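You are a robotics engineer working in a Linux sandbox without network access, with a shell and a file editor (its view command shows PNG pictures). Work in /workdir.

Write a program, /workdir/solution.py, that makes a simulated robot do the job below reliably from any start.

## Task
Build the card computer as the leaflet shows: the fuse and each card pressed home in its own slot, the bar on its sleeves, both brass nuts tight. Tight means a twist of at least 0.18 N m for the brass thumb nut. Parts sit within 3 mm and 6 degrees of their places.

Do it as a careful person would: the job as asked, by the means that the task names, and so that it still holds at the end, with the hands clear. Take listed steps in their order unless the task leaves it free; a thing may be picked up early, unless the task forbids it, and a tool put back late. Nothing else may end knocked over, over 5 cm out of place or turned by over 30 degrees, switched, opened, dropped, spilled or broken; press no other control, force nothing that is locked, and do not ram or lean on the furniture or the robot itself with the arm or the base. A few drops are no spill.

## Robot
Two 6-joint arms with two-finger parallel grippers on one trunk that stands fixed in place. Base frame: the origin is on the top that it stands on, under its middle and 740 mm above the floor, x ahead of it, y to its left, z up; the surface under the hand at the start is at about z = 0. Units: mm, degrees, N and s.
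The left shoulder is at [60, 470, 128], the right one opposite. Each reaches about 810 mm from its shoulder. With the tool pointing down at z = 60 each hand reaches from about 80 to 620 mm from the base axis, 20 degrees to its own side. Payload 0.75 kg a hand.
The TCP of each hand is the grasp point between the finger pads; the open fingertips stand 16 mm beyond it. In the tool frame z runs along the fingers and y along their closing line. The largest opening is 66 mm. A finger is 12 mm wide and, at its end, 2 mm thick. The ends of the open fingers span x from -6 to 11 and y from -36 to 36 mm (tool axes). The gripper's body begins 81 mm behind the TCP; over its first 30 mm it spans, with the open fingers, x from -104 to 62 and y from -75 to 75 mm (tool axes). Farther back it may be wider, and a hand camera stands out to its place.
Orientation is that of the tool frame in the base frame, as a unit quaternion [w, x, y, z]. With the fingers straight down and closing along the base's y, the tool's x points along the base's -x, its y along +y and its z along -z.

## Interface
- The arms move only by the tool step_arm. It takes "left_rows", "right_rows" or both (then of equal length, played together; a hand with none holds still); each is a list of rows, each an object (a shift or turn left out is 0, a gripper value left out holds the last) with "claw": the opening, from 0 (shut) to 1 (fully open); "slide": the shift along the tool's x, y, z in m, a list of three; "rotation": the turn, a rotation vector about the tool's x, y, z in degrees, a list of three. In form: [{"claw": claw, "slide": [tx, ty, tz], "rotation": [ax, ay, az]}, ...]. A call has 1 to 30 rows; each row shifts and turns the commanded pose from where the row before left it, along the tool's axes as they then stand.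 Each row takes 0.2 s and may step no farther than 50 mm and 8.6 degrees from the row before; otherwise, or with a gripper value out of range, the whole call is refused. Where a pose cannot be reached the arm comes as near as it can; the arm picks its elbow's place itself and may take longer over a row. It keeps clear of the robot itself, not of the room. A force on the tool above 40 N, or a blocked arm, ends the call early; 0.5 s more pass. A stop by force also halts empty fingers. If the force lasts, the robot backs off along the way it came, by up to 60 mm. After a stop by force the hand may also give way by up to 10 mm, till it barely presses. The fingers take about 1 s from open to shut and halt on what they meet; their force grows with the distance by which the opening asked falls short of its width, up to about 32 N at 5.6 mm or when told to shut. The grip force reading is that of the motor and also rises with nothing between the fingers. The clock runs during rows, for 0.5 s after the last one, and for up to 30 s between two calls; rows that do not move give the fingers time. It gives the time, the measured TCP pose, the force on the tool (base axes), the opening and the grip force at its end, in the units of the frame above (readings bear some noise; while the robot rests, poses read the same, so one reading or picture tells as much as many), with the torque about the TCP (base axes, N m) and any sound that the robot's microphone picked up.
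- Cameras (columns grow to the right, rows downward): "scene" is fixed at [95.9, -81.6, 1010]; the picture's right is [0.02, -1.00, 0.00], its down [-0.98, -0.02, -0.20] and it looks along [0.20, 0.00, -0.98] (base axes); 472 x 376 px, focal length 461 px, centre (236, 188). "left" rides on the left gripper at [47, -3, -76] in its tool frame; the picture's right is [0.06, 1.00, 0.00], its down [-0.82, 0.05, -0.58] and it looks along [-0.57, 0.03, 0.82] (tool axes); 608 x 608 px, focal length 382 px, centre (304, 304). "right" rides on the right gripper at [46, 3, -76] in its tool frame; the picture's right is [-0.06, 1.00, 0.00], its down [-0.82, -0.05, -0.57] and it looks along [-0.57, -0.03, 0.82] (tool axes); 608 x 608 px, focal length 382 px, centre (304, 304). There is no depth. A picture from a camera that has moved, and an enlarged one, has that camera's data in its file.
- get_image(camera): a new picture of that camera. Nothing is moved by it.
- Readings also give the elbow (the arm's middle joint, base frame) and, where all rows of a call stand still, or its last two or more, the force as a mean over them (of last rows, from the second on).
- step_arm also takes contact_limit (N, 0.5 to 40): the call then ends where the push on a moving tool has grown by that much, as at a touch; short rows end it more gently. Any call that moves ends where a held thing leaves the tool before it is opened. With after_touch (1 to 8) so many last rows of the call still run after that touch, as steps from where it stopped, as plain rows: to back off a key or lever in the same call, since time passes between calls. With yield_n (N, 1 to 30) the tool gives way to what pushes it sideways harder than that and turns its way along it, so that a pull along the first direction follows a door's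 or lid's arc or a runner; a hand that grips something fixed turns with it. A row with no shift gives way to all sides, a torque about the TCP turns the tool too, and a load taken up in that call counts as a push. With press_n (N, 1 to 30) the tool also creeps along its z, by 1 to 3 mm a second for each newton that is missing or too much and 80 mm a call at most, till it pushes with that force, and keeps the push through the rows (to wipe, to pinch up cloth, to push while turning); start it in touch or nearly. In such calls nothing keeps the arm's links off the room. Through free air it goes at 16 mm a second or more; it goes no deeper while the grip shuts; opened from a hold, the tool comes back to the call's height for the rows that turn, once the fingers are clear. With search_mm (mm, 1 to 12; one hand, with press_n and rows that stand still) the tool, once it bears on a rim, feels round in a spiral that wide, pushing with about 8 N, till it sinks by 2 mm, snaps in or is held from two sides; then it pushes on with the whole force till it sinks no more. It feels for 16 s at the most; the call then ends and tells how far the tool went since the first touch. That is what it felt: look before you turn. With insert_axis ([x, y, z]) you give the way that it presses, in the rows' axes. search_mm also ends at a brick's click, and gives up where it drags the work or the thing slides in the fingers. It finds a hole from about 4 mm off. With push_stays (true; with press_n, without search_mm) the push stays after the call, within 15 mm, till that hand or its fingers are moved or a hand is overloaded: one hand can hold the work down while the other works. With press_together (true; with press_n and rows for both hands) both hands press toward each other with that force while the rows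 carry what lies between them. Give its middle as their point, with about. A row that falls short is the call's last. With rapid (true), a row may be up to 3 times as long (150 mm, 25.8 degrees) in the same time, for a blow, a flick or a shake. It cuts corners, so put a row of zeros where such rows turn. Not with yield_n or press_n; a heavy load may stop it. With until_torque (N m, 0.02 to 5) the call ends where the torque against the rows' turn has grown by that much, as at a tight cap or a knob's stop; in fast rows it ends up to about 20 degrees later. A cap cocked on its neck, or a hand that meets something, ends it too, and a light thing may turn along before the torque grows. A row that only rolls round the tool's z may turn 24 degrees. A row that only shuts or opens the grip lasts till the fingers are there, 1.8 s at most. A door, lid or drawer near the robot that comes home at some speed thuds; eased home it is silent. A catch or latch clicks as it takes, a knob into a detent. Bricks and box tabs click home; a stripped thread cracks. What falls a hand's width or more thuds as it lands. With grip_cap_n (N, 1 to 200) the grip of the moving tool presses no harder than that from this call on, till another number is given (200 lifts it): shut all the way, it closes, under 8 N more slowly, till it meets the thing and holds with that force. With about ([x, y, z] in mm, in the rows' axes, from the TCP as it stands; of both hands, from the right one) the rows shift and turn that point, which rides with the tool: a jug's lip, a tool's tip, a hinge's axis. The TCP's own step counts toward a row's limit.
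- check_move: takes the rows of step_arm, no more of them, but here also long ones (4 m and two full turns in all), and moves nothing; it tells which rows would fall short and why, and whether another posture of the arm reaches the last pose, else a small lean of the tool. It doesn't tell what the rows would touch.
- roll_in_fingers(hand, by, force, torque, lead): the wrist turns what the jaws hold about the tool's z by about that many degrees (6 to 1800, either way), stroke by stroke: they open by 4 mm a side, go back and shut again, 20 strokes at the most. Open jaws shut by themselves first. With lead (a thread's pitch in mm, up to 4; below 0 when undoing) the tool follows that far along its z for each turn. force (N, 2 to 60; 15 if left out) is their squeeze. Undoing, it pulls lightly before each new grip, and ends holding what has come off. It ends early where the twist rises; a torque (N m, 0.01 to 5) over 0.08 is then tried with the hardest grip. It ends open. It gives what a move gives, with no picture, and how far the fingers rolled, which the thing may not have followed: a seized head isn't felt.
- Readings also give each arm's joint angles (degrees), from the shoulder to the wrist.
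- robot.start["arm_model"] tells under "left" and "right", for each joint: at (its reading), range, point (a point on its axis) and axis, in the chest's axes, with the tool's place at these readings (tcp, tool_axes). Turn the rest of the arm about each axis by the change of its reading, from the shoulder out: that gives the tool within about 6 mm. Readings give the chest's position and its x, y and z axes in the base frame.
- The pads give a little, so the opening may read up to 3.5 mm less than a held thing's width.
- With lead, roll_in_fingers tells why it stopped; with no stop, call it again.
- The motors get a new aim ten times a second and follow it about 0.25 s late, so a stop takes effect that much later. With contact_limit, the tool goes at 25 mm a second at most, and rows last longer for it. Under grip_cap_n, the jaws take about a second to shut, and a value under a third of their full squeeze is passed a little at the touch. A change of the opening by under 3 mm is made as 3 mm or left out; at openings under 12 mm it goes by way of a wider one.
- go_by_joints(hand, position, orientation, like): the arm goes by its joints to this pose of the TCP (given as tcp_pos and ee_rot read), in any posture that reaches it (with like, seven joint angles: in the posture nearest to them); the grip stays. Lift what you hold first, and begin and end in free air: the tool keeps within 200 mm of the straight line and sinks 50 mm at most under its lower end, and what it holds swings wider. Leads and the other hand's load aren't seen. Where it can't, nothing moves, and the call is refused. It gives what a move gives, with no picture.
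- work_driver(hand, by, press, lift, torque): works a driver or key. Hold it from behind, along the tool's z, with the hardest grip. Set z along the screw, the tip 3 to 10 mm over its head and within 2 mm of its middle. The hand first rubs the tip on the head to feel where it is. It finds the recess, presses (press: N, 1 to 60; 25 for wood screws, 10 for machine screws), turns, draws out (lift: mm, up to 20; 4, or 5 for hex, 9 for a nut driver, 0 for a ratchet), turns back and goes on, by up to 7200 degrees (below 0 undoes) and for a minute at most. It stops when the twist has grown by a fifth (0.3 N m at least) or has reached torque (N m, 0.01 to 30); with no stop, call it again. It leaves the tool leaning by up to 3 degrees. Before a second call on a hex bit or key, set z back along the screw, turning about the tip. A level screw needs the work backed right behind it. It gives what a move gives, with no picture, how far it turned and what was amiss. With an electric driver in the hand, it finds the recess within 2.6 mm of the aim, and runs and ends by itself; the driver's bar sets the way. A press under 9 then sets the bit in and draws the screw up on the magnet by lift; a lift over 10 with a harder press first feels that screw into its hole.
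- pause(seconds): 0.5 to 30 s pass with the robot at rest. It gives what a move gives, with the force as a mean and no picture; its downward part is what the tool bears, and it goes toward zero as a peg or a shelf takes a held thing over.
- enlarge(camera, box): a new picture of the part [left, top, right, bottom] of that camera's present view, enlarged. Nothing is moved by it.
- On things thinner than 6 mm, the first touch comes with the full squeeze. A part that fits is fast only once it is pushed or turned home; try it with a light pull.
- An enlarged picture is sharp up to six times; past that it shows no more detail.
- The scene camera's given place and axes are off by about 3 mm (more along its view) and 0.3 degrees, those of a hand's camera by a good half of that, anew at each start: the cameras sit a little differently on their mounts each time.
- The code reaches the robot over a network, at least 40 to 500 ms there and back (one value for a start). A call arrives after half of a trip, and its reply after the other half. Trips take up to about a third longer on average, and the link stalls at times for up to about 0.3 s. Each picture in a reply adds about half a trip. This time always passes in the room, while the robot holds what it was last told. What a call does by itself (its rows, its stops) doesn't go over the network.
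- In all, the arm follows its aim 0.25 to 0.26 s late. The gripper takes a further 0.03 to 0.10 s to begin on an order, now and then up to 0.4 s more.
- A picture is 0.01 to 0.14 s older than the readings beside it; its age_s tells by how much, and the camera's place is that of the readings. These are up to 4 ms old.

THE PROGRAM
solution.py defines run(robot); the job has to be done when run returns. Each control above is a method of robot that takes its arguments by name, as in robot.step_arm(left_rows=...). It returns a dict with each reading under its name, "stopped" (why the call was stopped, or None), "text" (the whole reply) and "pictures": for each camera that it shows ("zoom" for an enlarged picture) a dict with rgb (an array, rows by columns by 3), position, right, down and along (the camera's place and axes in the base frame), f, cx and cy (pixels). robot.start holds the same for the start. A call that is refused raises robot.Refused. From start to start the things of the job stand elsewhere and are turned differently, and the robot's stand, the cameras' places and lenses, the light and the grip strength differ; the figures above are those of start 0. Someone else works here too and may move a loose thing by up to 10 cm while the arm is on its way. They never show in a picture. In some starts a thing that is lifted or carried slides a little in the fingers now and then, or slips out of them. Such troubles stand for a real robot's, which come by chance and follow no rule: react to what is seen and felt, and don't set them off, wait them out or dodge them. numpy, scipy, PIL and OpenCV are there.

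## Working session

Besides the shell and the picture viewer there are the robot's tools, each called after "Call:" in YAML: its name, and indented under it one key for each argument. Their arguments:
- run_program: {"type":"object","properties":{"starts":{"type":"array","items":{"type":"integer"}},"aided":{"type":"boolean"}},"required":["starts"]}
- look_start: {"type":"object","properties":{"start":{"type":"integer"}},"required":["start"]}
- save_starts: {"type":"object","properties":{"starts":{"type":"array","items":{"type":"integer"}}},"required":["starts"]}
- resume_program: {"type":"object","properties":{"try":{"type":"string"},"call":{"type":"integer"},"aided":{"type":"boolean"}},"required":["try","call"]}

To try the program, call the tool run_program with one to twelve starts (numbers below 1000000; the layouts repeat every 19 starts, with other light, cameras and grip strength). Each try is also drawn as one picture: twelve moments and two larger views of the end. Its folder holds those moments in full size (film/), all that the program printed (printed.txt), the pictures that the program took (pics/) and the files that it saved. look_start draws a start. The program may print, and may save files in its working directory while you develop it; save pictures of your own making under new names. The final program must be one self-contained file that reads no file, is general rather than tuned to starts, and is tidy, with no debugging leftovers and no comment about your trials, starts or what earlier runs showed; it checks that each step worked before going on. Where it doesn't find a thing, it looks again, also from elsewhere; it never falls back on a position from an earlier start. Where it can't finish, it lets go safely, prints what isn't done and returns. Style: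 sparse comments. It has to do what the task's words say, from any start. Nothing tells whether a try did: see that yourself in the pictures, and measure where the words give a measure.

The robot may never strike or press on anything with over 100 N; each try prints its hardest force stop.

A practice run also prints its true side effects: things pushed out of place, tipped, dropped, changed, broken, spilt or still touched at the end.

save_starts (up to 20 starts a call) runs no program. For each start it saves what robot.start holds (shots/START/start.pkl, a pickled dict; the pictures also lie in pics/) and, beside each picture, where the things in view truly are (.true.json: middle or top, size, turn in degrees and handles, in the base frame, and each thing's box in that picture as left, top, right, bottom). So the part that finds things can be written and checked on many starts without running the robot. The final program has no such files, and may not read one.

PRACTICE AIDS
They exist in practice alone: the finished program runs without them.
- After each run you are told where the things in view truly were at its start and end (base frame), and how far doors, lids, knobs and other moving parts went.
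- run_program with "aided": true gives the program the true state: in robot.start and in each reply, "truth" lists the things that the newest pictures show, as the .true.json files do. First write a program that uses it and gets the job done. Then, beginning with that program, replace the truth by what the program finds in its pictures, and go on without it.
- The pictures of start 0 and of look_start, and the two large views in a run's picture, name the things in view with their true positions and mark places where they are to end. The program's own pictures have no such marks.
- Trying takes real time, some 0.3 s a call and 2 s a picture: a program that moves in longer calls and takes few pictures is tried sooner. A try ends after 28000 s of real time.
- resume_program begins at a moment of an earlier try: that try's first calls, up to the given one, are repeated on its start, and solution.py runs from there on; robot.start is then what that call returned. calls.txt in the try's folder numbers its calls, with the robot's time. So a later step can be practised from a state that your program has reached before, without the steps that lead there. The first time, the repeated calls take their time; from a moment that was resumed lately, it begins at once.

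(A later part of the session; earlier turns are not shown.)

```bash
cd /workdir; cat src/e_bench.py src/f_job.py 2>/dev/null | head -c 29000 || ls src
```

```text
# ---------------------------------------------------------------- what is on the bench

CELL, CORNER, CELLS = 2.0, -600.0, 650


def cells_of(points):
    return np.clip(np.round((points[..., :2] - CORNER) / CELL).astype(int), 0, CELLS - 1)


def disc(radius):
    return cv2.getStructuringElement(cv2.MORPH_ELLIPSE, (2 * int(radius / CELL) + 1,) * 2)


def height_map(scene):
    heights = np.zeros((CELLS, CELLS), np.float32)
    tops = [apply(pose, piece.points) for shape, pose in scene for piece in shape.pieces]
    for points in sorted(tops, key=lambda p: p[:, 2].max()):
        cv2.fillConvexPoly(heights, cv2.convexHull(cells_of(points)[:, ::-1].astype(np.int32)), float(points[:, 2].max()))
    return heights


@functools.lru_cache(None)
def hand_points(width):
    pieces = hand_pieces(width)
    return [np.vstack([p.surface(spacing) for p in group]) for group, spacing in ((pieces[:2], 3), (pieces[2:4], 5), (pieces[4:], 8))]


class Terrain:
    """A height map, grown by several margins."""

    MARGINS = ((0, 2, 4), (2, 4, 10), (4, 10, 20))

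    def __init__(self, heights):
        self.grown = {m: cv2.dilate(heights - 2 * (heights < 10), disc(m)) for m in (0, 2, 4, 10, 20)}

    def depth(self, points, margin):
        """How far the lowest of the points lies under the grown surface."""
        i, j = cells_of(points).T
        return (self.grown[margin][i, j] - points[:, 2]).max()

    def crowding(self, tool, width):
        """A cost for how near the hand comes to things; infinite if it touches."""
        groups = [apply(tool, points) for points in hand_points(round(width))]
        for margins, cost in zip(self.MARGINS, (np.inf, 8.0, 2.0)):
            if any(self.depth(g, m) + k * m > 0 for g, m, k in zip(groups, margins, (0, 0.7, 0.7))):
                return cost
        return 0.0


class Bench:
    def __init__(self):
        self.board = Shape(board_pieces())
        self.parts = [Card(name) for name in ("video", "sound", "serial", "processor", "memory", "program")]
        self.parts += [Fuse(), Sleeve(ROD_X), Sleeve(-ROD_X), Bar(), Nut(ROD_X), Nut(-ROD_X)]
        self.ground = np.zeros((CELLS, CELLS), np.float32)
        self.clutter = np.ones((CELLS, CELLS), bool)        # where something high has stood all along

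    def scene(self, without=None):
        return [(self.board, np.eye(4))] + [(p.shape, p.pose) for p in self.parts if p.pose is not None and p is not without]

    def terrain(self, without=None, later=False):
        """What stands about now and, if asked, what will by the time that the part left out is fitted."""
        coming = [(p.shape, p.goal) for p in self.parts[:self.parts.index(without)]] if later else []
        return Terrain(np.maximum(self.ground, height_map(self.scene(without) + coming)))

    def chart(self, views, trunk):
        """Bounds the heights of unknown things: they rise from wherever the bare bench was never seen."""
        axis = CORNER + CELL * np.arange(CELLS)
        grid = np.stack(np.meshgrid(axis, axis, 0.0, indexing="ij"), -1)[:, :, 0]
        bare, low = np.zeros((2, CELLS, CELLS), np.uint8)
        for view in views:
            pixels, depth = view.project(grid)
            seen = (pixels > 2).all(2) & (pixels < view.size - 3).all(2) & (norm(grid - view.pose[:3, 3], axis=2) < 2 * view.pose[2, 3])
            bare |= seen & (view.sample(view.mask("bench"), pixels) > 0)
            low |= seen & (view.sample(cv2.morphologyEx(view.mask("pink"), cv2.MORPH_OPEN, np.ones((5, 5))), pixels) > 0)
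        standing = [(p.shape, p.pose) for p in self.parts if p.pose is not None and p.place()[2] > 32]
        lying = [thing for thing in self.scene() if all(thing[0] is not shape for shape, _ in standing)]
        bare = cv2.morphologyEx(bare, cv2.MORPH_OPEN, disc(4)) | (cv2.dilate(height_map(lying), disc(6)) > 0)
        low = (low & (cv2.dilate(height_map(self.scene()[1:]), disc(50)) > 0)) | (cv2.dilate(height_map(standing), disc(14)) > 0)
        covered = cv2.morphologyEx(1 - bare, cv2.MORPH_OPEN, disc(2))
        unknown = cv2.morphologyEx(covered & (1 - low), cv2.MORPH_OPEN, disc(6))
        small = unknown & (1 - cv2.morphologyEx(unknown, cv2.MORPH_OPEN, disc(66)))
        edge, inside = (CELL * cv2.distanceTransform(m, cv2.DIST_L2, 5) for m in (covered, unknown))
        propped = cv2.dilate(height_map(lying[1:]), disc(6)) > 18
        self.ground = np.maximum.reduce([np.minimum(4 * edge, 37), np.minimum(6 * inside, 100) * small, np.minimum(2.2 * inside, 270),
                                         np.float32(8) * propped])
        self.ground[norm(grid[..., :2] - trunk[:2], axis=2) < 38] = 900
        self.clutter &= self.ground > 40

    def flatten(self, part):
        """Takes what lies low round the part to be no higher than its underside, and so leaves it to be felt."""
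        around = (cv2.dilate(height_map([(part.shape, part.pose)]), disc(50)) > 0) & ~self.clutter
        self.ground[around] = np.minimum(self.ground[around], max(apply(part.pose, part.shape.points)[:, 2].min() - 4, 0))

    def refit(self, part, guess, views, reach=7.0, loose=False):
        spread = np.maximum(part.spread, [3, 3, 3, 5, 5, 0]) if loose or part.loose else part.spread
        fit = fit_model(part.shape, guess, views, self.scene(part), spread, guess @ frame(*part.centre), reach)
        fit.pose = part.levelled(fit.pose)
        return fit

    def confirm(self, part, view):
        """Finds the part at or near its known place in a close view. Returns whether it did."""
        fits = [self.refit(part, part.pose @ T, [view], 10) for T in [frame()] + part.lookalikes + part.mixups * part.loose]
        best = max(fits, key=lambda fit: fit.support + 1.5 * (fit is fits[0]) if fit.count else -np.inf)
        if best.score < 0.85:
            shifts = [(x, y, 0) for x in (-10, 0, 10) for y in (-10, 0, 10) if x or y]
            guess = best.pose if best.score > part.least else part.pose
            best = max([best] + [self.refit(part, moved(guess, shift), [view], 8) for shift in shifts], key=lambda fit: fit.score)
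        found = best.score > part.least - 0.12 * (norm(apply(best.pose, part.centre) - part.place()) < 5)
        if found:
            part.pose = best.pose
        return found or self.search(part, [view], part.place(), 130)

    def find_parts(self, views):
        """Finds every part that is not yet fitted: in its place, where its colour shows, where it last was, or fallen over."""
        last = {part: (part.pose, part.pose is not None and part.entered()) for part in self.parts if not part.done}
        for part in last:
            part.last, part.pose = part.last if part.pose is None else part.place(), None
        for part, (pose, entered) in last.items():
            if not (entered and self.recall(part, pose, views, part.play)) and not self.search(part, views) and pose is not None:
                self.recall(part, pose, views, part.spread)
        for part in sorted(last, key=lambda part: part.pose is not None):
            if not self.clutter.all() and (part.pose is None or (part.loose and not part.entered())):
                self.hunt(part, views)

    def hunt(self, part, views):
        """Looks for the part in any attitude. A pose that it was given already stands unless another is clearly better."""
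        heights = cv2.erode(height_map(self.scene(part)), disc(2))
        hunt = Hunt(part, views, self.scene(part), lambda points: heights[tuple(np.moveaxis(cells_of(points), -1, 0))])
        places = np.mgrid[-330:270:6, -350:480:6, 4:110:6].reshape(3, -1).T.astype(float)
        places = places[cv2.dilate(np.uint8(self.clutter), disc(12))[tuple(cells_of(places).T)] == 0]
        best, found = 0.2 if part.pose is None else max(0.2, hunt.agreement(part.pose)), None
        for guess in hunt.guesses(places):
            if hunt.agreement(guess) > best:
                fits = [self.refit(part, guess @ T, hunt.best_views(guess), loose=True) for T in [frame()] + part.lookalikes + part.mixups]
                fit = max(fits, key=lambda fit: fit.support)
                merit = fit.score * hunt.agreement(fit.pose)
                if fit.score > 0.4 and merit > best:
                    best, found = merit, fit.pose
        if found is not None:
            part.pose, part.loose = found, True

    def recall(self, part, pose, views, spread):
        """Finds the part near this pose. Returns whether it did."""
        fits = [fit_model(part.shape, pose, [view], self.scene(part), spread, pose @ frame(*part.centre), 7)
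                for view in views if view.shows(apply(pose, [part.centre])).any()]
        best = max(fits + [Fit(None)], key=lambda fit: fit.score)
        if best.score > part.least:
            part.pose = best.pose
        return best.score > part.least

    def search(self, part, views, around=None, radius=np.inf):
        """Finds the part in any of the views. Returns whether it did."""
        others = [p.place() for p in self.parts if p.name == part.name and p is not part and p.pose is not None]
        guesses = []
        for view in views:
            for match, pose in part_guesses(part, view, self.scene(part)):
                place = apply(pose, part.centre)
                sight = view.pose[:3, 3] - place
                if (sight[2] > 0.5 * norm(sight) and all(norm(place - other) > 23 for other in others)
                        and (around is None or norm(place - around) < radius)):
                    guesses.append((match - norm(sight) / 2000, pose, view))
        best, found = 0.0, None
        for match, pose, view in sorted(guesses, key=lambda g: -g[0])[:10]:
            fit = self.refit(part, pose, [view])
            if fit.score > part.least and match * fit.score ** 2 > best:
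                best, found = match * fit.score ** 2, fit.pose
        if found is not None:
            part.pose = found
        return found is not None


# ---------------------------------------------------------------- the job

# Hand poses in the robot's base frame: x, y, z, yaw, tilt.
PARKING = {"left": (190, 400, 290, -50, 0), "right": (190, -430, 290, 50, 0)}
SURVEY = {"left": [(210, 30, 270, -40, 0), (290, 130, 270, -75, 0), (170, 160, 270, -70, -8), (170, 300, 270, -45, -8),
                   (330, 400, 270, -75, -5)],
          "right": [(130, -230, 270, 10, -5), (130, -200, 270, 80, 0), (270, -130, 270, 45, 0), (320, -290, 270, 80, 5),
                    (290, -430, 270, 70, -8), (140, -400, 270, 45, -8)]}
HUB = {"left": (260, 330, 0), "right": (260, -330, 0)}
VARIATIONS = [(0, 0, 0), (30, -25, 20), (-15, 30, -20), (45, 10, -10)]

Plan = collections.namedtuple("Plan", "cost arm grip start goal final", defaults=[True])


def eased(count):
    s = np.arange(1, count + 1) / count
    return s * s * (3 - 2 * s)


class Job:
    def __init__(self, robot):
        self.link = Link(robot)
        self.arms = [Arm(self.link, side) for side in ("right", "left")]
        self.bench = Bench()
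        self.surveys = 0

    def other(self, arm):
        return self.arms[arm is self.arms[0]]

    # ------------------------------------------------------------ getting about

    def sweep(self, arm, *postures, pace=28.0):
        """Moves through the postures, joint by joint."""
        path, q = [], arm.solve(arm.aim)
        q = arm.joints() if q is None else q
        for end in map(arm.command, postures):
            length = norm(arm.chain(end)[0][:3, 3] - arm.chain(q)[0][:3, 3])
            count = int(1.5 * max(length / pace, np.abs(end - q).max() / 6)) + 1
            path += [q + (end - q) * s for s in eased(count)]
            q = end
        arm.swing(path)

    def corner(self, arm, pose, level):
        """A posture above the pose, at the level or as high as the arm gets."""
        postures = ((rise, arm.posture(raised(pose, rise))) for rise in np.arange(level - pose[2, 3], -40, -20))
        return next((q for rise, q in postures if q is not None and q[2] > (31 if rise > 0 else 22) and q[4] > 10), None)

    def routes(self, arm, start, target):
        """Postures that lead up, across and down: straight or drawn in toward the arm's own side, and after these by detours."""
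        hub, random = apply(arm.base(arm.errors), HUB[arm.side]), np.random.default_rng(0)
        inward = np.array([unit((hub - pose[:3, 3]) * [1, 1, 0]) for pose in (start, target)])
        ways = sorted(itertools.product(range(0, 260, 20), (0, 60, 130)), key=lambda way: way[0] + 2 * way[1])
        ways = [([max(start[2, 3], target[2, 3]) + rise] * 2, by * inward) for rise, by in ways]
        ways += [([start[2, 3], target[2, 3]] + random.uniform(20, 200, 2), random.normal(0, [80, 80, 0, 0, 0, 35], (2, 6))) for _ in range(120)]
        for levels, (first, second) in ways:
            corners = start, moved(start, first), moved(target, second), target
            route = [self.corner(arm, pose, level) for pose, level in zip(corners, np.repeat(levels, 2))]
            if all(q is not None for q in route) and (len(first) == 3 or all(arm.strain(arm.predict(q)) < 8 for q in route[1:3])):
                yield route

    def route(self, arm, start, target, load):
        """The first of the routes that leaves room round the hand and its load, or else the least cramped one."""
        terrain, end, options = self.bench.terrain(load), arm.posture(target), [(12, None)]
        points = np.vstack(hand_points(round(arm.width())) + ([apply(load.held, load.surface)] if load else []))
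        for count, route in enumerate([] if end is None else self.routes(arm, start, target)):
            route.append(end)
            path = [arm.predict(q) for a, b in zip(route, route[1:]) for q in np.linspace(a, b, int(norm((b - a) / [2, 2, 2, 4, 4, 6])) + 1)]
            aways = [min(norm(gap(T, pose)[[0, 1, 3, 4, 5]]) for pose in (start, target)) for T in path]
            margins = [4 if away < 20 else 10 if away < 55 else 20 for away in aways]
            options.append((max(terrain.depth(apply(T, points), m) + m - 4 for T, m in zip(path, margins)), route))
            if min(depth for depth, _ in options) <= (0 if count < 38 else 11):
                break
        return min(options, key=lambda option: option[0])[1]

    def travel(self, arm, target, load=None):
        start = arm.tool()
        route = self.route(arm, start, target, load)
        if route is None:
            raise Trouble(f"no clear way for the {arm.side} arm")
        arm.parked, rise = False, arm.predict(route[0])[2, 3] - start[2, 3]
        if rise > 5 and arm.shift([0, 0, rise], 20):
            raise Trouble(f"the {arm.side} arm cannot rise")
        self.sweep(arm, *[b for a, b in zip(route[:-2], route[1:-1]) if norm(b - a) > 1 and norm(route[-1] - b) > 1], route[-1])

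    def park(self, arm):
        if not arm.parked:
            x, y, z, yaw, tilt = PARKING[arm.side]
            self.travel(arm, arm.base(arm.errors) @ hand_pose((x, y, z), yaw, tilt))
            arm.parked = True

    # ------------------------------------------------------------ looking

    def look(self, arm, at=None, span=240.0):
        """A view from the hand's camera, enlarged round a point if one is given, and located by the board if it shows."""
        window = None
        if at is not None:
            whole = arm.view(self.link.start_pictures[arm.side])
            if not whole.located:
                whole = self.look(arm)
            pixel, depth = whole.project(at)
            half = float(np.clip(whole.f * span / depth / 2, 51, 300))
            corner = np.clip(pixel - half, 0, whole.size - 2 * half)
            window = [int(v) for v in np.r_[corner, corner + 2 * half]]
        view = arm.view(self.link.picture(arm.side, window))
        other = self.other(arm)
        view.blinds.append((Shape(hand_pieces(other.width())), inv(view.pose) @ other.tool()))
        if not view.located:
            arm.locate(view, self.bench.board, self.bench.scene()[1:])
        return view

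    def tour(self, arm, variation):
        """Pictures from above the hand's half of the bench, each with its readings."""
        shots, (dx, dy, turn) = [], VARIATIONS[variation % len(VARIATIONS)]
        poses = [(x + dx, y + dy, z, yaw + turn, tilt) for x, y, z, yaw, tilt in SURVEY[arm.side]]
        for x, y, z, yaw, tilt in poses + [PARKING[arm.side]]:
            self.sweep(arm, arm.solve(hand_pose((x, y, z), yaw, tilt)), pace=38)
            shots.append((self.link.picture(arm.side), dict(self.link.state)))
        arm.parked = True
        return shots

    def orient(self, arm):
        """Tours till the camera has shown its fingers and the board. Returns the pictures."""
        shots = []
        for variation in range(len(VARIATIONS)):
            shots += self.tour(arm, variation)
            arm.gains = white_balance([picture for picture, _ in shots])
            if (any(arm.find_fingers(picture) for picture, _ in shots)
                    and any(arm.find_board(picture, self.bench.board) for picture in self.replay(shots))):
                return shots
        raise Trouble(f"the {arm.side} camera doesn't show the computer")

    def survey(self):
        """Finds the parts that are not yet fitted and the things that stand in the way."""
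        views = []
        for arm in self.arms:
            if self.surveys:
                self.park(arm)
                arm.claw(66)
            else:
                x, y, z, yaw, tilt = PARKING[arm.side]
                self.sweep(arm, arm.solve(hand_pose((x, y, z), yaw, tilt)))
        for arm in self.arms:
            shots = self.tour(arm, self.surveys) if self.surveys else self.orient(arm)
            for picture in self.replay(shots):
                arm.locate(arm.view(picture), self.bench.board, self.bench.scene()[1:])
            arm.anchor = None
            views += [arm.view(picture) for picture in self.replay(shots)]
        self.surveys += 1
        self.bench.find_parts(views)
        self.bench.chart(views, self.arms[0].base(self.arms[0].errors)[:3, 3])

    def find(self, part):
        self.survey()
        if part.pose is None:
            raise Trouble(f"the {part.name} cannot be found")

    def replay(self, shots):
        """Yields earlier pictures, each with the readings put back to what they were then."""
        now = self.link.state
        try:
            for picture, self.link.state in shots:
                yield picture
        finally:
            self.link.state = now

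    def watch(self, arm, part):
        """Brings the other hand's camera to where it has a clear sight of the part."""
        watcher, terrain, spots = self.other(arm), self.bench.terrain(), []
        if isinstance(part, Bar):
            part.focus = 0.85 * np.array(part.tips[np.argmax(apply(inv(arm.tool()) @ part.pose, part.tips)[:, 0])])
        point = apply(raised(part.pose, -25), part.focus)
        side = 1 if watcher.side == "left" else -1
        hand = np.vstack([apply(arm.tool(), g[::8]) for g in hand_points(round(arm.width()))]
                         + [np.linspace(*apply(arm.base(arm.errors), arm.chain(arm.joints())[1][[2, 4]]), 12)])
        hiding = self.bench.scene(part) + [(Shape(hand_pieces(arm.width())), arm.tool())]
        marks = part.surface[norm(part.surface - part.focus, axis=1) < 70]
        marks = apply(part.pose, marks[::len(marks) // 40 + 1])
        for bearing, distance, height in itertools.product(range(60, 151, 15), (210, 260, 320), (110, 160)):
            offset = apply(frame(rz=side * bearing), [distance, 0, height])
            pose = hand_pose(point + offset, side * bearing + 180, np.degrees(np.arctan2(distance + 20, height + 40)) - 32)
            cost = watcher.strain(pose) + abs(bearing - 120) / 60 + distance / 100 - (1.5 + part.sway) * abs(unit(offset) @ arm.tool()[:3, 1])
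            if cost < np.inf:
                own = np.vstack([apply(pose, g[::8]) for g in hand_points(66)])
                if terrain.depth(own, 20) < -20 and norm(own[:, None] - hand, axis=2).min() > 70:
                    eye = (pose @ watcher.mount)[:3, 3]
                    hidden = np.min([shape.cast(T, eye, unit(marks - eye))[0] for shape, T in hiding], 0) < norm(marks - eye, axis=1) - 3
                    spots.append((cost + 6 * hidden.mean(), pose))
        if spots:
            self.travel(watcher, min(spots, key=lambda s: s[0])[1])
        return bool(spots)

    def sight(self, arm, part):
        """Views of the part from the working hand and, if it is watching, from the other."""
        watcher = self.other(arm)
        views = [] if watcher.parked else [self.look(watcher, apply(part.pose, part.focus), part.span)]
        return [self.look(arm)] + [view for view in views if view.located]

    # ------------------------------------------------------------ choosing a grip

    def effort(self, arm, pose, width, rise, terrain):
        cost = np.inf if pose[2, 2] > -0.4 else arm.strain(pose)
        if cost < np.inf:
            cost += terrain.crowding(pose, width)
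        return cost + arm.strain(raised(pose, rise)) if cost < np.inf else cost

    def plans(self, part, starts, goals, rough=False, later=False):
        """The ways to take the part from one of the starts to one of the goals, the cheapest first."""
        terrain, known, ways = self.bench.terrain(part, later), {}, []

        def effort(arm, pose, width, rise):
            key = arm.side, width, rise, (pose.round(1) + 0.0).tobytes()
            if key not in known:
                known[key] = self.effort(arm, pose, width, rise, terrain)
            return known[key]

        def suits(arm, grip):
            if later:
                return any(T[2, 2] < -0.55 and abs(T[2, 1]) < 0.1 for T in (start @ grip.pose for start in starts[:30]))
            return effort(arm, starts[0] @ grip.pose, grip.opening, part.pull + 25) < np.inf

        for arm, grip in itertools.product(self.arms, part.grips + part.rough_grips * rough):
            if suits(arm, grip):
                sight = unit(np.array([-0.5, 0.87 if arm.side == "right" else -0.87, 0]))
                ways += [(grip.cost + 6 * part.failed.count(grip) + part.sway * (1 - abs((goal @ grip.pose)[:3, 1] @ sight))
                          + effort(arm, goal @ grip.pose, grip.width + 8, part.entry + 30), arm, grip, goal) for goal in goals]
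        ways = sorted((way for way in ways if way[0] < np.inf), key=lambda way: way[0])
        if later:
            ways = list({(way[2].pose.round(1)[2, 2], way[0].round(1)): way for way in ways}.values())[:10]
        plans = [Plan(cost + effort(arm, start @ grip.pose, grip.opening, part.pull + 25), arm, grip, start, goal)
                 for (cost, arm, grip, goal), start in itertools.product(ways, starts)]
        return sorted((plan for plan in plans if plan.cost < np.inf), key=lambda plan: plan.cost)

    def spares(self, part, attitudes):
        """Poses in which the part could be set down on free bench."""
        terrain, base = self.bench.terrain(part), self.arms[0].base(self.arms[0].errors)
        spots = [apply(base, (x, y, 0)) * [1, 1, 0] for x in range(110, 440, 45) for y in range(-380, 260, 45)]
        footprint = np.vstack([part.surface[::4], part.centre + [[15, 15, 0], [15, -15, 0], [-15, 15, 0], [-15, -15, 0]]])
        poses = [frame(*spot) @ attitude for spot in spots for attitude in attitudes]
        return [pose for pose in poses if terrain.depth(apply(pose, footprint) * [1, 1, 0], 20) <= 0]

    def choose(self, part, aside=False):
        """A plan that takes the part to its place or else, as a first step, to a free spot from where others lead on."""
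        goals = [part.goal @ twin for twin in part.twins]
        direct = None if aside else next(iter(self.plans(part, [part.righted()], goals)), None)
        if direct and (direct.cost < part.awkward or part.moves > 1):
            return direct
        limit = direct.cost if direct else np.inf
        for stage, attitudes in enumerate([part.spares] + part.tumbles * (part.loose and not direct)):
            onward = self.plans(part, self.spares(part, attitudes), goals, rough=stage > 0, later=True)
            cheapest = {id(plan.start): plan for plan in onward[::-1] if plan.cost < limit - 6}
            spots, options = sorted(cheapest.values(), key=lambda plan: plan.cost), []
            for later in spots[:20] + spots[20::len(spots) // 30 + 1]:
                firsts = (self.plans(part, [part.righted()], [later.start @ twin for twin in part.twins], rough=True)
                          or self.plans(part, [part.righted()], part.leanings(later.start), rough=True))
                options += [(first.cost + later.cost, first) for first in firsts[:1] if first.cost < limit - 4]
                if options and options[-1][1].cost < options[-1][1].grip.cost + 4:
                    break
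            if options:
                return min(options, key=lambda option: option[0])[1]._replace(final=False)
            goals += [pose for later in spots[:60:6] for pose in [later.start @ twin for twin in part.twins] + part.leanings(later.start)]
        return direct

    def choose_loose(self, part):
        """A plan for a part that lies as it fell. It may take either end for the top."""
        options, pose = [], part.pose
        for flatten in (False, True):
            if flatten and not options:
                self.bench.flatten(part)
            for flip in [] if options else part.flips:
                part.pose = pose @ flip
                options += filter(None, [self.choose(part)])
        best = min(options, key=lambda plan: plan.cost + 10 * (not plan.final) + lean(plan.goal), default=None)
        part.pose = best.start if best else pose
        return best

    def assign(self, part):
        """Of two like parts, takes the one for this place that suits both places best."""
        for other in self.bench.parts:
            if other.name == part.name and other is not part and not other.done and other.pose is not None:
                costs = []
                for _ in range(2):
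                    best = [self.plans(p, [p.pose], [p.goal @ twin for twin in p.twins])[:1] for p in (part, other)]
                    costs.append(sum(plan[0].cost if plan else 40 for plan in best))
                    part.pose, other.pose = other.pose, part.pose
                if costs[1] < costs[0]:
                    part.pose, other.pose = other.pose, part.pose

    # ------------------------------------------------------------ picking up

    def recheck(self, arm, part):
        """Looks at the part from close by. Returns how far it is from where it was taken to be."""
        expected, place = part.pose, part.place()
        if not self.bench.confirm(part, self.look(arm)) or norm(part.place() - place) > 25:
            raise Trouble(f"the {part.name} is not where it was")
        return norm(gap(expected, part.pose))

    def grasp(self, part, picky=False):
        """Shuts the fingers on the part. Returns whether they hold it. If picky, it gives up a grip that proves cramped."""
        if part.plan is None:
            raise Trouble(f"the {part.name} is out of reach")
        arm, grip = part.plan.arm, part.plan.grip
        self.park(self.other(arm))

        def target(rise=0.0):
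            return raised(part.righted() @ grip.pose, rise)

        terrain, above = self.bench.terrain(part), target(30) @ frame(z=-15)
        roomy = all(terrain.crowding(pose, 66) < 8 for pose in (above, target(20)))
        arm.claw(66 if roomy else grip.opening)
        self.travel(arm, above if roomy else target(35))
        if self.recheck(arm, part) > 16 or (picky and terrain.crowding(target(), grip.opening) == np.inf):
            return False
        arm.settle(target(24), (1.5, 6, 1.2), 3)
        change = self.recheck(arm, part)
        if change > 16:
            return False
        if change > 3:
            arm.settle(target(24), (1.5, 6, 1.2), 3)
        arm.claw(grip.opening)
        if arm.lower(target()) < 3:
            arm.claw(0)
            if -4 < arm.width() - grip.width < 2:
                part.held = inv(arm.tool()) @ part.righted()
                part.held[1, 3] = inv(grip.pose)[1, 3]
                return True
        elif part.loose:
            part.failed += [other for other in part.grips + part.rough_grips if norm(gap(other.pose, grip.pose)) < 18]
        arm.claw(grip.opening)
        arm.lift(35)
        return False

    def fetch(self, part, aside=False):
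        """Picks the part up. Returns the plan that goes with the grip."""
        part.plan = None
        for attempt in range(5):
            plan = self.choose_loose(part) if part.loose and not aside else self.choose(part, aside)
            if plan is None and part.plan and norm(gap(part.plan.start, part.pose)) < 12:
                plan = part.plan
            part.plan = plan
            if self.grasp(part, picky=not attempt):
                part.plan = plan._replace(
```

```bash
cd /workdir; awk '/def fetch/{p=1} p' src/f_job.py
```

```text
    def fetch(self, part, aside=False):
        """Picks the part up. Returns the plan that goes with the grip."""
        part.plan = None
        for attempt in range(5):
            plan = self.choose_loose(part) if part.loose and not aside else self.choose(part, aside)
            if plan is None and part.plan and norm(gap(part.plan.start, part.pose)) < 12:
                plan = part.plan
            part.plan = plan
            if self.grasp(part, picky=not attempt):
                part.plan = plan._replace(start=part.righted())
                plan.arm.lift(part.entry + 12 if part.entered() else part.pull)
                if not part.in_hand():
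                    raise Trouble(f"the {part.name} slipped out")
                return plan
        raise Trouble(f"the {part.name} could not be picked up")

    # ------------------------------------------------------------ fitting

    def inspect(self, arm, part, doubt=1.0):
        """Measures how the part sits in the fingers, if it shows. They hold it square, but it may have slid or swung."""
        if not part.in_hand():
            raise Trouble(f"the {part.name} slipped out")
        part.pose = arm.tool() @ part.held
        views, pads, best = self.sight(arm, part), arm.tool() @ frame(z=11), Fit(None)
        square = frame(z=-11) @ inv(part.plan.grip.pose)
        dx, _, dz, _, swung, _ = gap(np.eye(4), frame(z=-11) @ part.held @ inv(square))
        for swing, slide in [(0, 0), (0, 0), (-12, 0), (12, 0), (0, 9), (-25, 0), (25, 0)]:
            guess = raised(pads @ frame(dx, 0, dz, ry=swung + swing) @ square, -slide)
            fit = fit_model(part.shape, guess, views, self.bench.scene(part), [2.5 * doubt, 0.4, 2.5 * doubt, 0.5, 3.5 * doubt, 0.6],
                            pads, 10 * doubt)
            best, doubt = max(best, fit, key=lambda f: f.score), 1.0
            if best.score > part.least:
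                break
        if best.score > 0.4:
            part.pose, part.held = best.pose, inv(arm.tool()) @ best.pose
        return best.score > 0.4

    def insert(self, arm, part, goal):
        """Brings the held part over its place and leads it in. If it lands on a rim, it tries again, then a little to each side."""
        self.travel(arm, raised(goal, part.entry + 30) @ inv(part.held), part)
        part.pose = arm.tool() @ part.held
        self.watch(arm, part)
        for aside in [(0, 0), (0, 0), (1.2, 0), (-1.2, 0), (0, 1.2), (0, -1.2), (0, 0)]:
            aim = moved(goal, aside + (0,))
            ready = raised(aim, part.entry + 11)
            seen = self.inspect(arm, part)
            for _ in range(3):
                arm.settle(ready @ inv(part.held), (1.0, 4, 0.8), 5, apply(part.held, part.tips))
                seen |= self.inspect(arm, part, 0.4 if seen else 1.0)
                if near(part.pose, ready, part.tips, (1.6, 6, 1.2)):
                    break
            if not seen:
                raise Trouble(f"the {part.name} doesn't show in the hand")
            left = arm.lower(aim @ inv(part.held), apply(part.held, part.tips), part.feel, part.entry,
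                             (max(part.catch, part.entry - 15), part.firm))
            part.pose = arm.tool() @ part.held
            if left < part.catch and part.entered():
                return
            arm.lift(part.entry + 16 - left)
        raise Trouble(f"the {part.name} doesn't go in")

    def release(self, part, opening=None):
        arm = part.plan.arm
        part.pose, part.held = arm.tool() @ part.held, None
        arm.claw(opening or part.plan.grip.width + 10)
        arm.lift(30, 10)

    def set_down(self, part, pose):
        arm = part.plan.arm
        self.park(self.other(arm))
        self.travel(arm, raised(pose, part.pull + 10) @ inv(part.held), part)
        if part.plan.grip in part.grips:
            self.inspect(arm, part)
        target = pose @ inv(part.held)
        arm.settle(raised(target, part.pull - 3), (2, 6, 2), 3)
        if arm.lower(raised(target, -5), feel=6, entry=part.pull, firm=(11, 6)) > 11 and pose is not part.plan.start and not part.loose:
            self.bench.ground = np.maximum(self.bench.ground, height_map([(part.shape, pose)]))
            raise Trouble(f"the spot for the {part.name} is not free")
        self.release(part, part.plan.grip.opening)
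        part.pose, part.moves = pose, part.moves + 1

    def is_home(self, arm, part):
        """Whether the pictures show the part down in its place."""
        views = self.sight(arm, part)
        for chosen in [views] + [[view] for view in views[::-1]]:
            fit = fit_model(part.shape, part.pose, chosen, self.bench.scene(part), part.play, part.pose @ frame(*part.tip), 9)
            if fit.score > part.least - 0.1:
                return fit.pose[2, 3] - part.goal[2, 3] < part.home
        raise Trouble(f"the {part.name} doesn't show in its place")

    def press(self, part):
        """Pushes the part with the fingertips. Returns whether it bore the full push at the height of its place."""
        terrain, home = self.bench.terrain(part), raised(part.pose, -part.height())
        cost, arm, way = min(((way.cost + self.effort(arm, home @ way.pose, 0, 40, terrain), arm, way)
                              for arm in self.arms for way in part.presses), key=lambda option: option[0])
        if cost == np.inf:
            raise Trouble(f"the {part.name} is out of reach")
        if norm(self.other(arm).tool()[:3, 3] - part.place()) < 150:
            self.park(self.other(arm))
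        self.travel(arm, raised(home @ way.pose, 35))
        self.look(arm)
        arm.claw(0)
        arm.settle(raised(home @ way.pose, 15), (1.0, 4, 1.5), 5)
        left = arm.lower(raised(home @ way.pose, -4), firm=(np.inf, 27)) - 4
        part.pose = raised(home, left)
        arm.lift(30, 10)
        arm.claw(40)
        return -3 < left < part.home

    def free_roll(self, arm, part, point):
        """The span of the last joint, round the angle that it has, over which the hand clears everything."""
        terrain, now = self.bench.terrain(part), arm.joints()[5]
        pose, ends = hand_pose(point, heading(arm.tool()) + 180), []
        for way in (-10, 10):
            end = now
            while abs(end + way) < 170 and terrain.crowding(pose @ frame(rz=end + way - now), 40) < np.inf:
                end += way
            ends.append(np.clip(end, -160, 160))
        return ends

    def screw(self, arm, part):
        """Turns the nut down in strokes until it is tight. A twist counts only with the fingertips clear of the bar."""
        point = part.goal[:3, 3] + 22.5 * UP
        first, last = self.free_roll(arm, part, point)
        arm.shift([0, 0, -3])
        wanted = TWIST
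        for _ in range(int(6000 / max(last - first, 90))):
            twist = arm.twist(last) if arm.width() < 30 else 0.0
            if twist > wanted and arm.tool()[2, 3] > point[2] - 5:
                return
            wanted = max(wanted - 0.02 * (twist > 0), TWIST - 0.07)
            arm.claw(66)
            if norm(arm.tool()[:2, 3] - point[:2]) > 7:
                arm.lift(25)
            elif arm.tool()[2, 3] < point[2]:
                arm.shift([0, 0, 8])
            arm.roll(first, 22)
            if arm.settle(hand_pose(point, heading(arm.tool()) + 180), (1.8, 2.2, 1.5), 6):
                arm.claw(0)
                if not part.in_hand():
                    raise Trouble("the fingers lost the nut")
        raise Trouble("the nut doesn't come tight")

    def carry(self, part):
        """Takes the part to its place and lets go of it there. Returns the arm that did."""
        if isinstance(part, Nut) and part.entered():
            plan = part.plan = self.choose(part)
            if not self.grasp(part):
                raise Trouble("the nut could not be gripped")
        else:
            self.assign(part)
            while not (plan := self.fetch(part)).final:
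                self.set_down(part, plan.goal)
                if part.moves % 6 == 0:
                    raise Trouble(f"the {part.name} doesn't come to lie well")
                if part.hinges:
                    self.find(part)
            self.insert(plan.arm, part, plan.goal)
        if isinstance(part, Nut):
            self.screw(plan.arm, part)
        self.release(part)
        part.pose = plan.goal
        return plan.arm

    def install(self, part):
        if part.presses:
            home = part.entered() and self.press(part)
            for _ in range(2):
                if not home:
                    self.carry(part)
                    home = self.press(part) or self.press(part)
        else:
            home = part.entered() and part.height() < part.home and not isinstance(part, Nut)
            home = home or self.is_home(self.carry(part), part)
        if not home:
            raise Trouble(f"the {part.name} doesn't go home")
        part.pose = min((part.goal @ twin for twin in part.twins), key=lambda goal: norm(gap(goal, part.pose)))

    # ------------------------------------------------------------ the whole job

    def move_aside(self, part):
        self.set_down(part, self.fetch(part, aside=True).goal)

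    def doubt(self, part):
        for other in self.bench.parts:
            other.loose |= other.name == part.name

    def let_go(self, part):
        """Leaves a held part where it is safe: in its place, on free bench or in its holder. Then frees the hands."""
        if part.in_hand():
            arm, grip = part.plan.arm, part.plan.grip
            part.pose = arm.tool() @ part.held
            if part.entered() and part.height() < part.catch:
                self.release(part)
            else:
                arm.lift(part.entry + 12 - part.height() if part.entered() else 12)
                terrain = self.bench.terrain(part)
                havens = [(self.effort(arm, pose @ twin @ grip.pose, grip.opening, 50, terrain) + norm(gap(pose, part.pose)[:2]) / 40, pose @ twin)
                          for pose in self.spares(part, sum(part.tumbles * part.loose, part.spares)) for twin in part.twins]
                self.set_down(part, min(havens + [(50, part.plan.start)], key=lambda haven: haven[0])[1])
        elif part.held is not None:
            part.pose = part.plan.arm.tool() @ part.held
            part.last, part.pose = part.place(), part.pose if part.entered() else None
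            self.doubt(part)
        part.held = None
        for arm in self.arms:
            if not arm.parked:
                arm.claw(min(arm.width() + 10, 66))
                arm.lift(30, 10)

    def persist(self, step, part, attempts=6):
        """Does a step with the part. After any trouble it lets go, looks round anew and starts over."""
        for attempt in range(attempts):
            try:
                if attempt or part.pose is None:
                    self.let_go(part)
                    self.find(part)
                return step(part)
            except Trouble as trouble:
                print(f"Trouble: {trouble}.")
                part.failed += [part.plan.grip] if part.plan else []
                if attempt:
                    self.doubt(part)
        self.let_go(part)
        raise Trouble(f"the {part.name} was given up")

    def build(self):
        while self.surveys < 3 and any(part.pose is None for part in self.bench.parts):
            self.survey()
        for part in self.bench.parts:
            if part.spares and part.pose is not None and all(abs(part.place()) < (145, 88, 30)):
                with contextlib.suppress(Trouble):
                    self.persist(self.move_aside, part, 3)      # the cards would shut it in
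        for part in self.bench.parts:
            self.persist(self.install, part)
            part.done = True

    def withdraw(self):
        for part in self.bench.parts:
            if part.held is not None:
                with contextlib.suppress(Trouble):
                    self.let_go(part)
        for arm in self.arms:
            with contextlib.suppress(Trouble):
                self.park(arm)


def run(robot):
    job = Job(robot)
    try:
        job.build()
    except Trouble as trouble:
        print(f"Stopped: {trouble}.")
    job.withdraw()
    left = [part.name for part in job.bench.parts if not part.done]
    print("Not done: " + ", ".join(left) + "." if left else "The computer is built.")
```

```bash
cd /workdir; cat src/b_parts.py
```

```text
# ---------------------------------------------------------------- the parts

BENCH, STEEL, GREEN, DARK, CREAM = (101, 120, 135), (180, 182, 184), (35, 100, 60), (42, 41, 41), (205, 203, 190)
BRASS, FUSE_GREEN = (205, 155, 35), (40, 150, 50)
BACKDROPS = np.array([BENCH, (100, 55, 68), (235, 232, 222)])
CARD_COLOURS = {"processor": (190, 50, 50), "memory": (45, 85, 160), "program": (180, 140, 30),
                "video": (205, 203, 190), "sound": (100, 60, 155), "serial": (220, 115, 40)}
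SLOT_X = {name: 32.0 * (i - 2.5) for i, name in enumerate(CARD_COLOURS)}
ROD_X, ROD_TOP, BOARD_TOP, GUIDE_TOP = 112.0, 109.5, 9.5, 52.0
SOCKET = np.array([-112.05, -42.1, 26.2])
TWIST = 0.32        # N m as read: the 0.18 asked for, the wrist's friction and a margin

# Hue, saturation and value ranges, after white balance on the bench.
TINTS = {"bench": ((188, 222), (0.13, 0.42), (45, 200)), "pink": ((325, 372), (0.18, 0.62), (45, 256)),
         "processor": ((350, 372), (0.55, 1), (70, 256)), "memory": ((208, 232), (0.46, 1), (60, 256)),
         "program": ((34, 62), (0.42, 1), (70, 256)), "video": ((0, 360), (0, 0.2), (135, 256)),
         "sound": ((252, 292), (0.3, 1), (55, 256)), "serial": ((13, 32), (0.52, 1), (80, 256)),
         "brass": ((30, 70), (0.16, 1), (70, 256)), "fuse": ((100, 140), (0.35, 1), (85, 256)),
         "steel": ((0, 360), (0, 0.15), (85, 256)), "black": ((0, 360), (0, 1), (0, 48)), "green": ((115, 172), (0.25, 1), (20, 190))}


def board_pieces():
    pieces = [box((-131.6, 131.6), (-71.6, 71.6), (0, 3), STEEL), box((-126, 126), (-60.1, 60.1), (7.9, BOARD_TOP), GREEN),
              box(SOCKET[0] + np.array([-5.9, 5.9]), SOCKET[1] + np.array([-16.8, 16.8]), (BOARD_TOP, SOCKET[2]), DARK)]
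    for name, x in SLOT_X.items():
        pieces += [box((x - 4.85, x + 4.85), (-31.5, 42.2), (BOARD_TOP, 20.6), DARK),
                   box((x - 13.3, x - 4.85), (-23.8, 33.9), (BOARD_TOP, 20), CARD_COLOURS[name])]
    slots = list(SLOT_X.values())
    for s in (-1, 1):
        pieces.append(box((-92, 92), (51.5 * s, 55.1 * s), (BOARD_TOP, GUIDE_TOP), CREAM))
        pieces += [box((x - 1.1, x + 1.1), (46.7 * s, 51.5 * s), (BOARD_TOP, GUIDE_TOP - 5), (70, 70, 65), True) for x in slots]
        for a, b in zip([-93.1] + slots, slots + [93.1]):
            top = [(a + (3.1 if a > -90 else 1.1), GUIDE_TOP), (b - (3.1 if b < 90 else 1.1), GUIDE_TOP)]
            outline = top + [(x, z) for x in (a + 1.1, b - 1.1) for z in (BOARD_TOP, GUIDE_TOP - 4)]
            pieces.append(Piece([(x, y * s, z) for x, z in outline for y in (46.5, 51.5)], CREAM))
        pieces.append(cylinder(ROD_X * s, 0, 3, (BOARD_TOP, ROD_TOP), (130, 135, 130), True, 8))
    return pieces


def both_fingers(points, width):
    return [np.array(points) * [1, s, 1] + [0, s * width / 2, 0] for s in (-1, 1)]


def finger_outline(width):
    """The fingers as their own camera sees them, with only their three sharp outlines as edges."""
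    corners = [(-1.6, 0, 15.75), (7.55, 0, 15.75), (-21.75, 5.6, -40), (7.55, 4.65, 15.75), (15.05, 19.1, -20),
               (15.05, 3.6, -20), (-21.75, 27, -40), (-1.6, 4.65, 15.75)]
    fingers = both_fingers(corners, width)
    shape = Shape([Piece(p, DARK, True) for p in fingers])
    shape.edges = np.array([[p[a], p[b], (0.6, 0, -0.8), (-0.6, 0, 0.8)] for p in fingers for a, b in ((0, 1), (0, 2), (3, 4))])
    return shape


def finger_blind(width):
    """A generous hull of both fingers."""
    blade = [(x, y, 17) for x in (-2.5, 9) for y in (-0.8, 5)] + [(17, 3, -20), (17, 22, -20), (-30, 6, -60), (-30, 36, -60)]
    knuckle = [(x, y, z) for x, z in ((17, -20), (25, -28), (29, -42), (20, -66), (-30, -66)) for y in (5, 40)]
    return Shape([Piece(p, DARK, True) for part in (blade, knuckle) for p in both_fingers(part, width)])


def hand_pieces(width):
    """Hulls of the fingers, their rail, the two cameras and the wrist."""
    blade = [(x, y, 15.75) for x in (-1.6, 7.6) for y in (0, 2.5)] + [(x, y, -20) for x in (-15, 16) for y in (3, 17)]
    knuckle = [(x, y, z) for xs, ys, z in (((-15, 16), (3, 17), -20), ((-28, 31), (4, 27), -48), ((-29, 30), (4, 28), -81))
               for x in xs for y in ys]
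    rail = [(x * i, y * j, z) for x, y in ((22, 76), (35, 42)) for i in (-1, 1) for j in (-1, 1) for z in (-81, -108)]
    return ([Piece(p, DARK, True) for part in (blade, knuckle) for p in both_fingers(part, width)]
            + [Piece(rail, DARK, True), box((20, 63), (-11, 11), (-101, -78), DARK, True),
               box((-119, -35), (-24, 24), (-145, -93), DARK, True), box((-42, 42), (-42, 42), (-240, -108), DARK, True)])


class Grip:
    """A way to hold a part: the point between the fingertips, the hand's direction, and the width there."""

    def __init__(self, point, yaw, tilt, width=0.0, room=0.0, cost=0.0, pad=(3, 0, 11), axes=np.eye(4)):
        self.pose = axes @ hand_pose(point, yaw, tilt) @ inv(frame(*pad))
        self.width, self.opening, self.cost = width, width + room, cost


def upright_grips(height, yaws, tilts, width, room):
    """Grips from above. The camera sees best when the fingers are swung back a little."""
    return [Grip((0, 0, height), yaw, tilt, width, room, abs(tilt + 10) / 25 + max(tilt, 0) / 12) for yaw in yaws for tilt in tilts]


def flat_grips(points, yaws, tilts, width, room, cost=0.0):
    """Grips on a part that lies on either face. A point is x, y and the fingertips' depth below the part's middle."""
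    return [Grip((x, y, 6.6 * np.cos(np.radians(abs(tilt) - 45)) - depth), yaw, tilt, width, room, cost + abs(tilt) / 60,
                 axes=frame(rz=face) @ frame(ry=90)) for face in (0, 180) for x, y, depth in points for yaw in yaws for tilt in tilts]


def pushes(point, yaws):
    """Ways to press on a point with the shut fingers."""
    return [Grip(point, yaw, tilt, cost=abs(tilt) / 8, pad=(3 + 4.6 * np.sign(tilt), 0, 15.75)) for yaw in yaws for tilt in range(-40, 41, 5)]


class Part:
    """Something to be fitted. Its frame is at its foot, and its first pieces are those that its tints show.

    entry is the height over its place at which it first meets it, and catch the one from which it may be let go.
    """

    twins = [frame()]           # turns that leave it the same
    flips = [frame()]           # and those that do so end for end
    lookalikes = []             # turns that are easily mistaken for it
    mixups = []                 # more of these, once it has fallen
    spread = [6, 6, 1.2, 0.3, 1, 6]
    play = [0.3, 0.3, 4, 0.2, 0.2, 0.1]     # how its pose may vary, once it is in its place
    tips = [(0, 0, 0)]          # what has to meet its place
    pull = 15.0                 # lift that frees it from its holder
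    feel, firm = 8.0, 8.0       # the push with which it seeks its place, and the one once it is well in
    sway = 0.0                  # how much it matters that the other camera sees it swing in the fingers
    least = 0.7                 # share of its edges that a picture has to show
    span = 170.0
    awkward = np.inf            # cost of a grip from which it pays to set the part down elsewhere first
    home = 2.2                  # height over its place that counts as there
    spares = []                 # ways in which it may be set down on the bare bench
    tumbles = []                # lists of further ways, which lead to those
    rough_grips = []            # good enough only to take it there
    hinges = []                 # sides on which it may be stood, to fall over when let go
    presses, moves = [], 0
    loose = False               # whether it may lie anyhow

    def __init__(self, name, tints, pieces, goal):
        self.name, self.tints, self.shape, self.goal = name, tints, Shape(pieces), goal
        self.extent = 0.15 + np.ptp(pieces[0].points, axis=0) / 150
        self.centre, self.tip = pieces[0].points.mean(0), np.mean(self.tips, axis=0)
        self.focus = (self.centre + self.tip) / 2
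        self.surface = np.vstack([piece.surface(6) for piece in pieces])
        self.pose = self.held = self.plan = None
        self.done, self.failed, self.last = False, [], np.zeros(3)

    def place(self):
        return apply(self.pose, self.centre)

    def height(self):
        return self.pose[2, 3] - self.goal[2, 3]

    def righted(self):
        """The pose in which the fingers are to take it."""
        return self.pose

    def levelled(self, pose):
        """The same pose; if the part is round and lies over, it is spun so that its y axis is level."""
        if len(self.twins) < 3 or abs(pose[2, 2]) > 0.98:
            return pose
        return pose @ frame(rz=np.degrees(np.arctan2(pose[2, 1], pose[2, 0])))

    def leanings(self, pose):
        """Poses on an edge, from which it would fall into this one."""
        poses = []
        for side in self.hinges:
            across = frame(rz=heading(pose @ frame(rz=90)) + side)
            pivot = across @ frame(apply(inv(across) @ pose, self.shape.points)[:, 0].max())
            poses.append(pivot @ frame(ry=72) @ inv(pivot) @ pose)
        return [raised(T, -apply(T, self.shape.points)[:, 2].min()) for T in poses]

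    def entered(self):
        """Whether it is in line with its place and partly or wholly in."""
        return any(near(self.pose, self.goal @ twin, self.tips, (3.5, self.entry, 12)) for twin in self.twins)

    def in_hand(self):
        return self.held is not None and self.plan.arm.width() > self.plan.grip.width - 5


class Card(Part):
    pull, entry, catch, feel, firm, least, span = 45.0, 30.5, 9.0, 10.0, 22.0, 0.5, 240.0
    tips, play = [(0, -50, 8), (0, 50, 8)], [0.7, 1, 4, 1.5, 1, 0.5]
    restings = [frame(z=6, rz=a) @ frame(ry=-2) for a in range(-90, 90, 10)]
    spares, mixups = [frame(z=1, rz=a) @ frame(ry=85) for a in range(0, 360, 30)], [frame(rz=180)]
    tumbles, hinges = [[pose @ frame(ry=-170) for pose in spares]], range(0, 360, 90)
    grips = upright_grips(66, (-90, 90), range(-40, 46, 5), 12, 11) + flat_grips([(-69, 0, 5.5)], (0, 180), range(-60, 61, 5), 50, 15, 12.0)
    rough_grips = [Grip((0, y, z), 90 * s, s * (inward + tilt), width, 14, 6 + abs(tilt) / 30)
                   for y, z, inward, width in ((-16, 67, 55, 12), (16, 67, -55, 12), (-40, 51, 55, 2), (40, 51, -55, 2),
                                               (-40, 19, 125, 2), (40, 19, -125, 2), (0, 12, 180, 2))
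                   for tilt in range(-45, 46, 15) for s in (-1, 1)]
    presses = pushes((0, 3, 76), (-90, 90))

    def __init__(self, name):
        pieces = [bevelled((-6, 6), (-25, 25), (58, 76), 1.3, CARD_COLOURS[name]), box((-0.8, 0.8), (-50, 50), (8, 61.8), GREEN),
                  box((-0.8, 0.8), (-25, 34), (0, 8), (150, 115, 40))]
        super().__init__(f"{name} card", [name, "green", "program"], pieces, frame(SLOT_X[name], 0, 13.8))

    def righted(self):
        """Upright: held at the lean with which it rests in a groove, it could jam there and lift the holder."""
        return frame(*apply(self.pose, 15 * UP), rz=heading(self.pose)) @ frame(z=-15) if lean(self.pose) < 6 else self.pose


class Fuse(Part):
    entry, catch, feel, firm, awkward = 12.2, 9.5, 10.0, 22.0, 10.0
    tips, play = [(0, -8.5, -12), (0, 8.5, -12)], [0.7, 0.7, 4, 1.5, 1.5, 0.7]
    twins = [frame(), frame(rz=180)]
    spares = restings = [frame(z=4.4, rz=a) @ frame(ry=90) for a in range(0, 360, 15)]
    spread, lookalikes = [1.8, 5, 5, 9, 9, 9], [frame(z=20.8, rx=180)]
    grips = (flat_grips([(-11, 0, 3.2)], (0, 180), range(-55, 56, 5), 29, 12)
             + flat_grips([(-4.3, y, 3.2) for y in (-8.5, 8.5)], (-90, 90), range(-30, 41, 10), 33, 12, 1.0))
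    rough_grips = (flat_grips([(x, 0, 3.2) for x in (-6, -16)], (0, 180), range(-30, 31, 10), 29, 12, 2.0)
                   + flat_grips([(x, 0, 3.2) for x in (-6, -16)], (-15, 15, 165, 195), range(-30, 31, 10), 30, 11, 5.0))
    presses = pushes((0, 0, 20.8), range(0, 360, 90))

    def __init__(self):
        pieces = [box((-4.1, 4.1), (-14.5, 14.5), (0, 20.8), FUSE_GREEN)]
        pieces += [box((-0.4, 0.4), (4.5 * s, 12.4 * s), (-12.1, 0), STEEL) for s in (-1, 1)]
        super().__init__("fuse", ["fuse"], pieces, frame(*SOCKET))

    def righted(self):
        """Level, if it lies nearly so."""
        normal = self.pose[:3, 0] * np.sign(self.pose[2, 0])
        if normal[2] < 0.97:
            return self.pose
        about = frame(*self.place())
        return raised(about @ frame(0, 0, 0, *np.degrees(np.cross(normal, UP))) @ inv(about) @ self.pose, max(4.4 - about[2, 3], 0))


class Sleeve(Part):
    pull, entry, catch, feel, firm, sway, awkward, home = 32.0, 100.0, 45.0, 6.0, 14.0, 4.0, 26.0, 4.0
    twins, flips = [frame(rz=a) for a in range(0, 360, 15)], [frame(), frame(z=81, rx=180)]
    restings, spares, tumbles = [frame(z=6)], [frame()], [[frame(z=6.85, rz=a) @ frame(ry=90) for a in range(0, 360, 30)]]
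    spread = [6, 6, 1.2, 0.5, 0.5, 0.01]
    grips = upright_grips(66, range(0, 360, 15), range(-50, 61, 10), 14, 18)
    rough_grips = flat_grips([(x, 0, 6.3) for x in (-15, -40, -66)], (0, 180), range(-30, 31, 15), 14, 14, 6.0)

    def __init__(self, x):
        pieces = [cylinder(0, 0, 6.85, (0, 81), (25, 25, 25)), cylinder(0, 0, 6.8, (80.9, 81.03), (80, 80, 80), True),
                  cylinder(0, 0, 3.65, (-0.06, 81.06), (10, 10, 10), sides=10)]
        super().__init__("sleeve", ["black"], pieces, frame(x, 0, BOARD_TOP))


class Bar(Part):
    entry, catch, feel, span = 19.0, 3.0, 6.0, 220.0
    tips = [(-ROD_X, 0, 0), (ROD_X, 0, 0)]
    twins, flips = [frame(), frame(rz=180)], [frame(), frame(z=8, rx=180)]
    restings = [frame(z=14, rz=a) for a in range(-90, 90, 2)]
    spread = [12, 6, 1.5, 0.5, 0.3, 4]
    grips = upright_grips(4.5, (0, 180), range(-20, 31, 10), 20, 16)

    def __init__(self):
        pieces = [box((-124, 124), (-10, 10), (0, 8), STEEL)] + [cylinder(x, 0, 3.3, (-0.02, 8.02), DARK, sides=10) for x in (-ROD_X, ROD_X)]
        super().__init__("bar", ["steel"], pieces, frame(0, 0, BOARD_TOP + 81))


class Nut(Part):
    entry, catch, feel, firm, awkward = 11.0, 7.5, 5.0, 6.0, 16.0
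    twins = [frame(rz=a) for a in range(0, 360, 15)]
    restings = spares = [frame()]
    mixups = [frame(z=13, rx=180), frame(z=18, rx=180)]
    tumbles = [[frame(z=11.9, rz=a) @ frame(ry=90) for a in range(0, 360, 30)], mixups[:1]]
    spread = [6, 6, 1.2, 0.5, 0.5, 0.01]
    grips = [Grip((0, 0, 9), yaw, 0, 24.6, 16, pad=(0, 0, 10)) for yaw in range(0, 360, 15)]
    rough_grips = [Grip((0, 0, 9 if tilt <= 90 else 7), yaw, tilt, 24.6, 16, abs((tilt + 90) % 180 - 90) / 25)
                   for yaw in range(0, 360, 15) for tilt in (-45, -37, -20, 20, 52, 90, 142, 160, 180, 205, 232)]

    def __init__(self, x):
        pieces = [cylinder(0, 0, 11.9, (5, 13), BRASS), cylinder(0, 0, 6.5, (0, 5), BRASS, sides=16),
                  cylinder(0, 0, 3.1, (-0.03, 13.03), DARK, sides=10)]
        super().__init__("nut", ["brass"], pieces, frame(x, 0, BOARD_TOP + 89))
```

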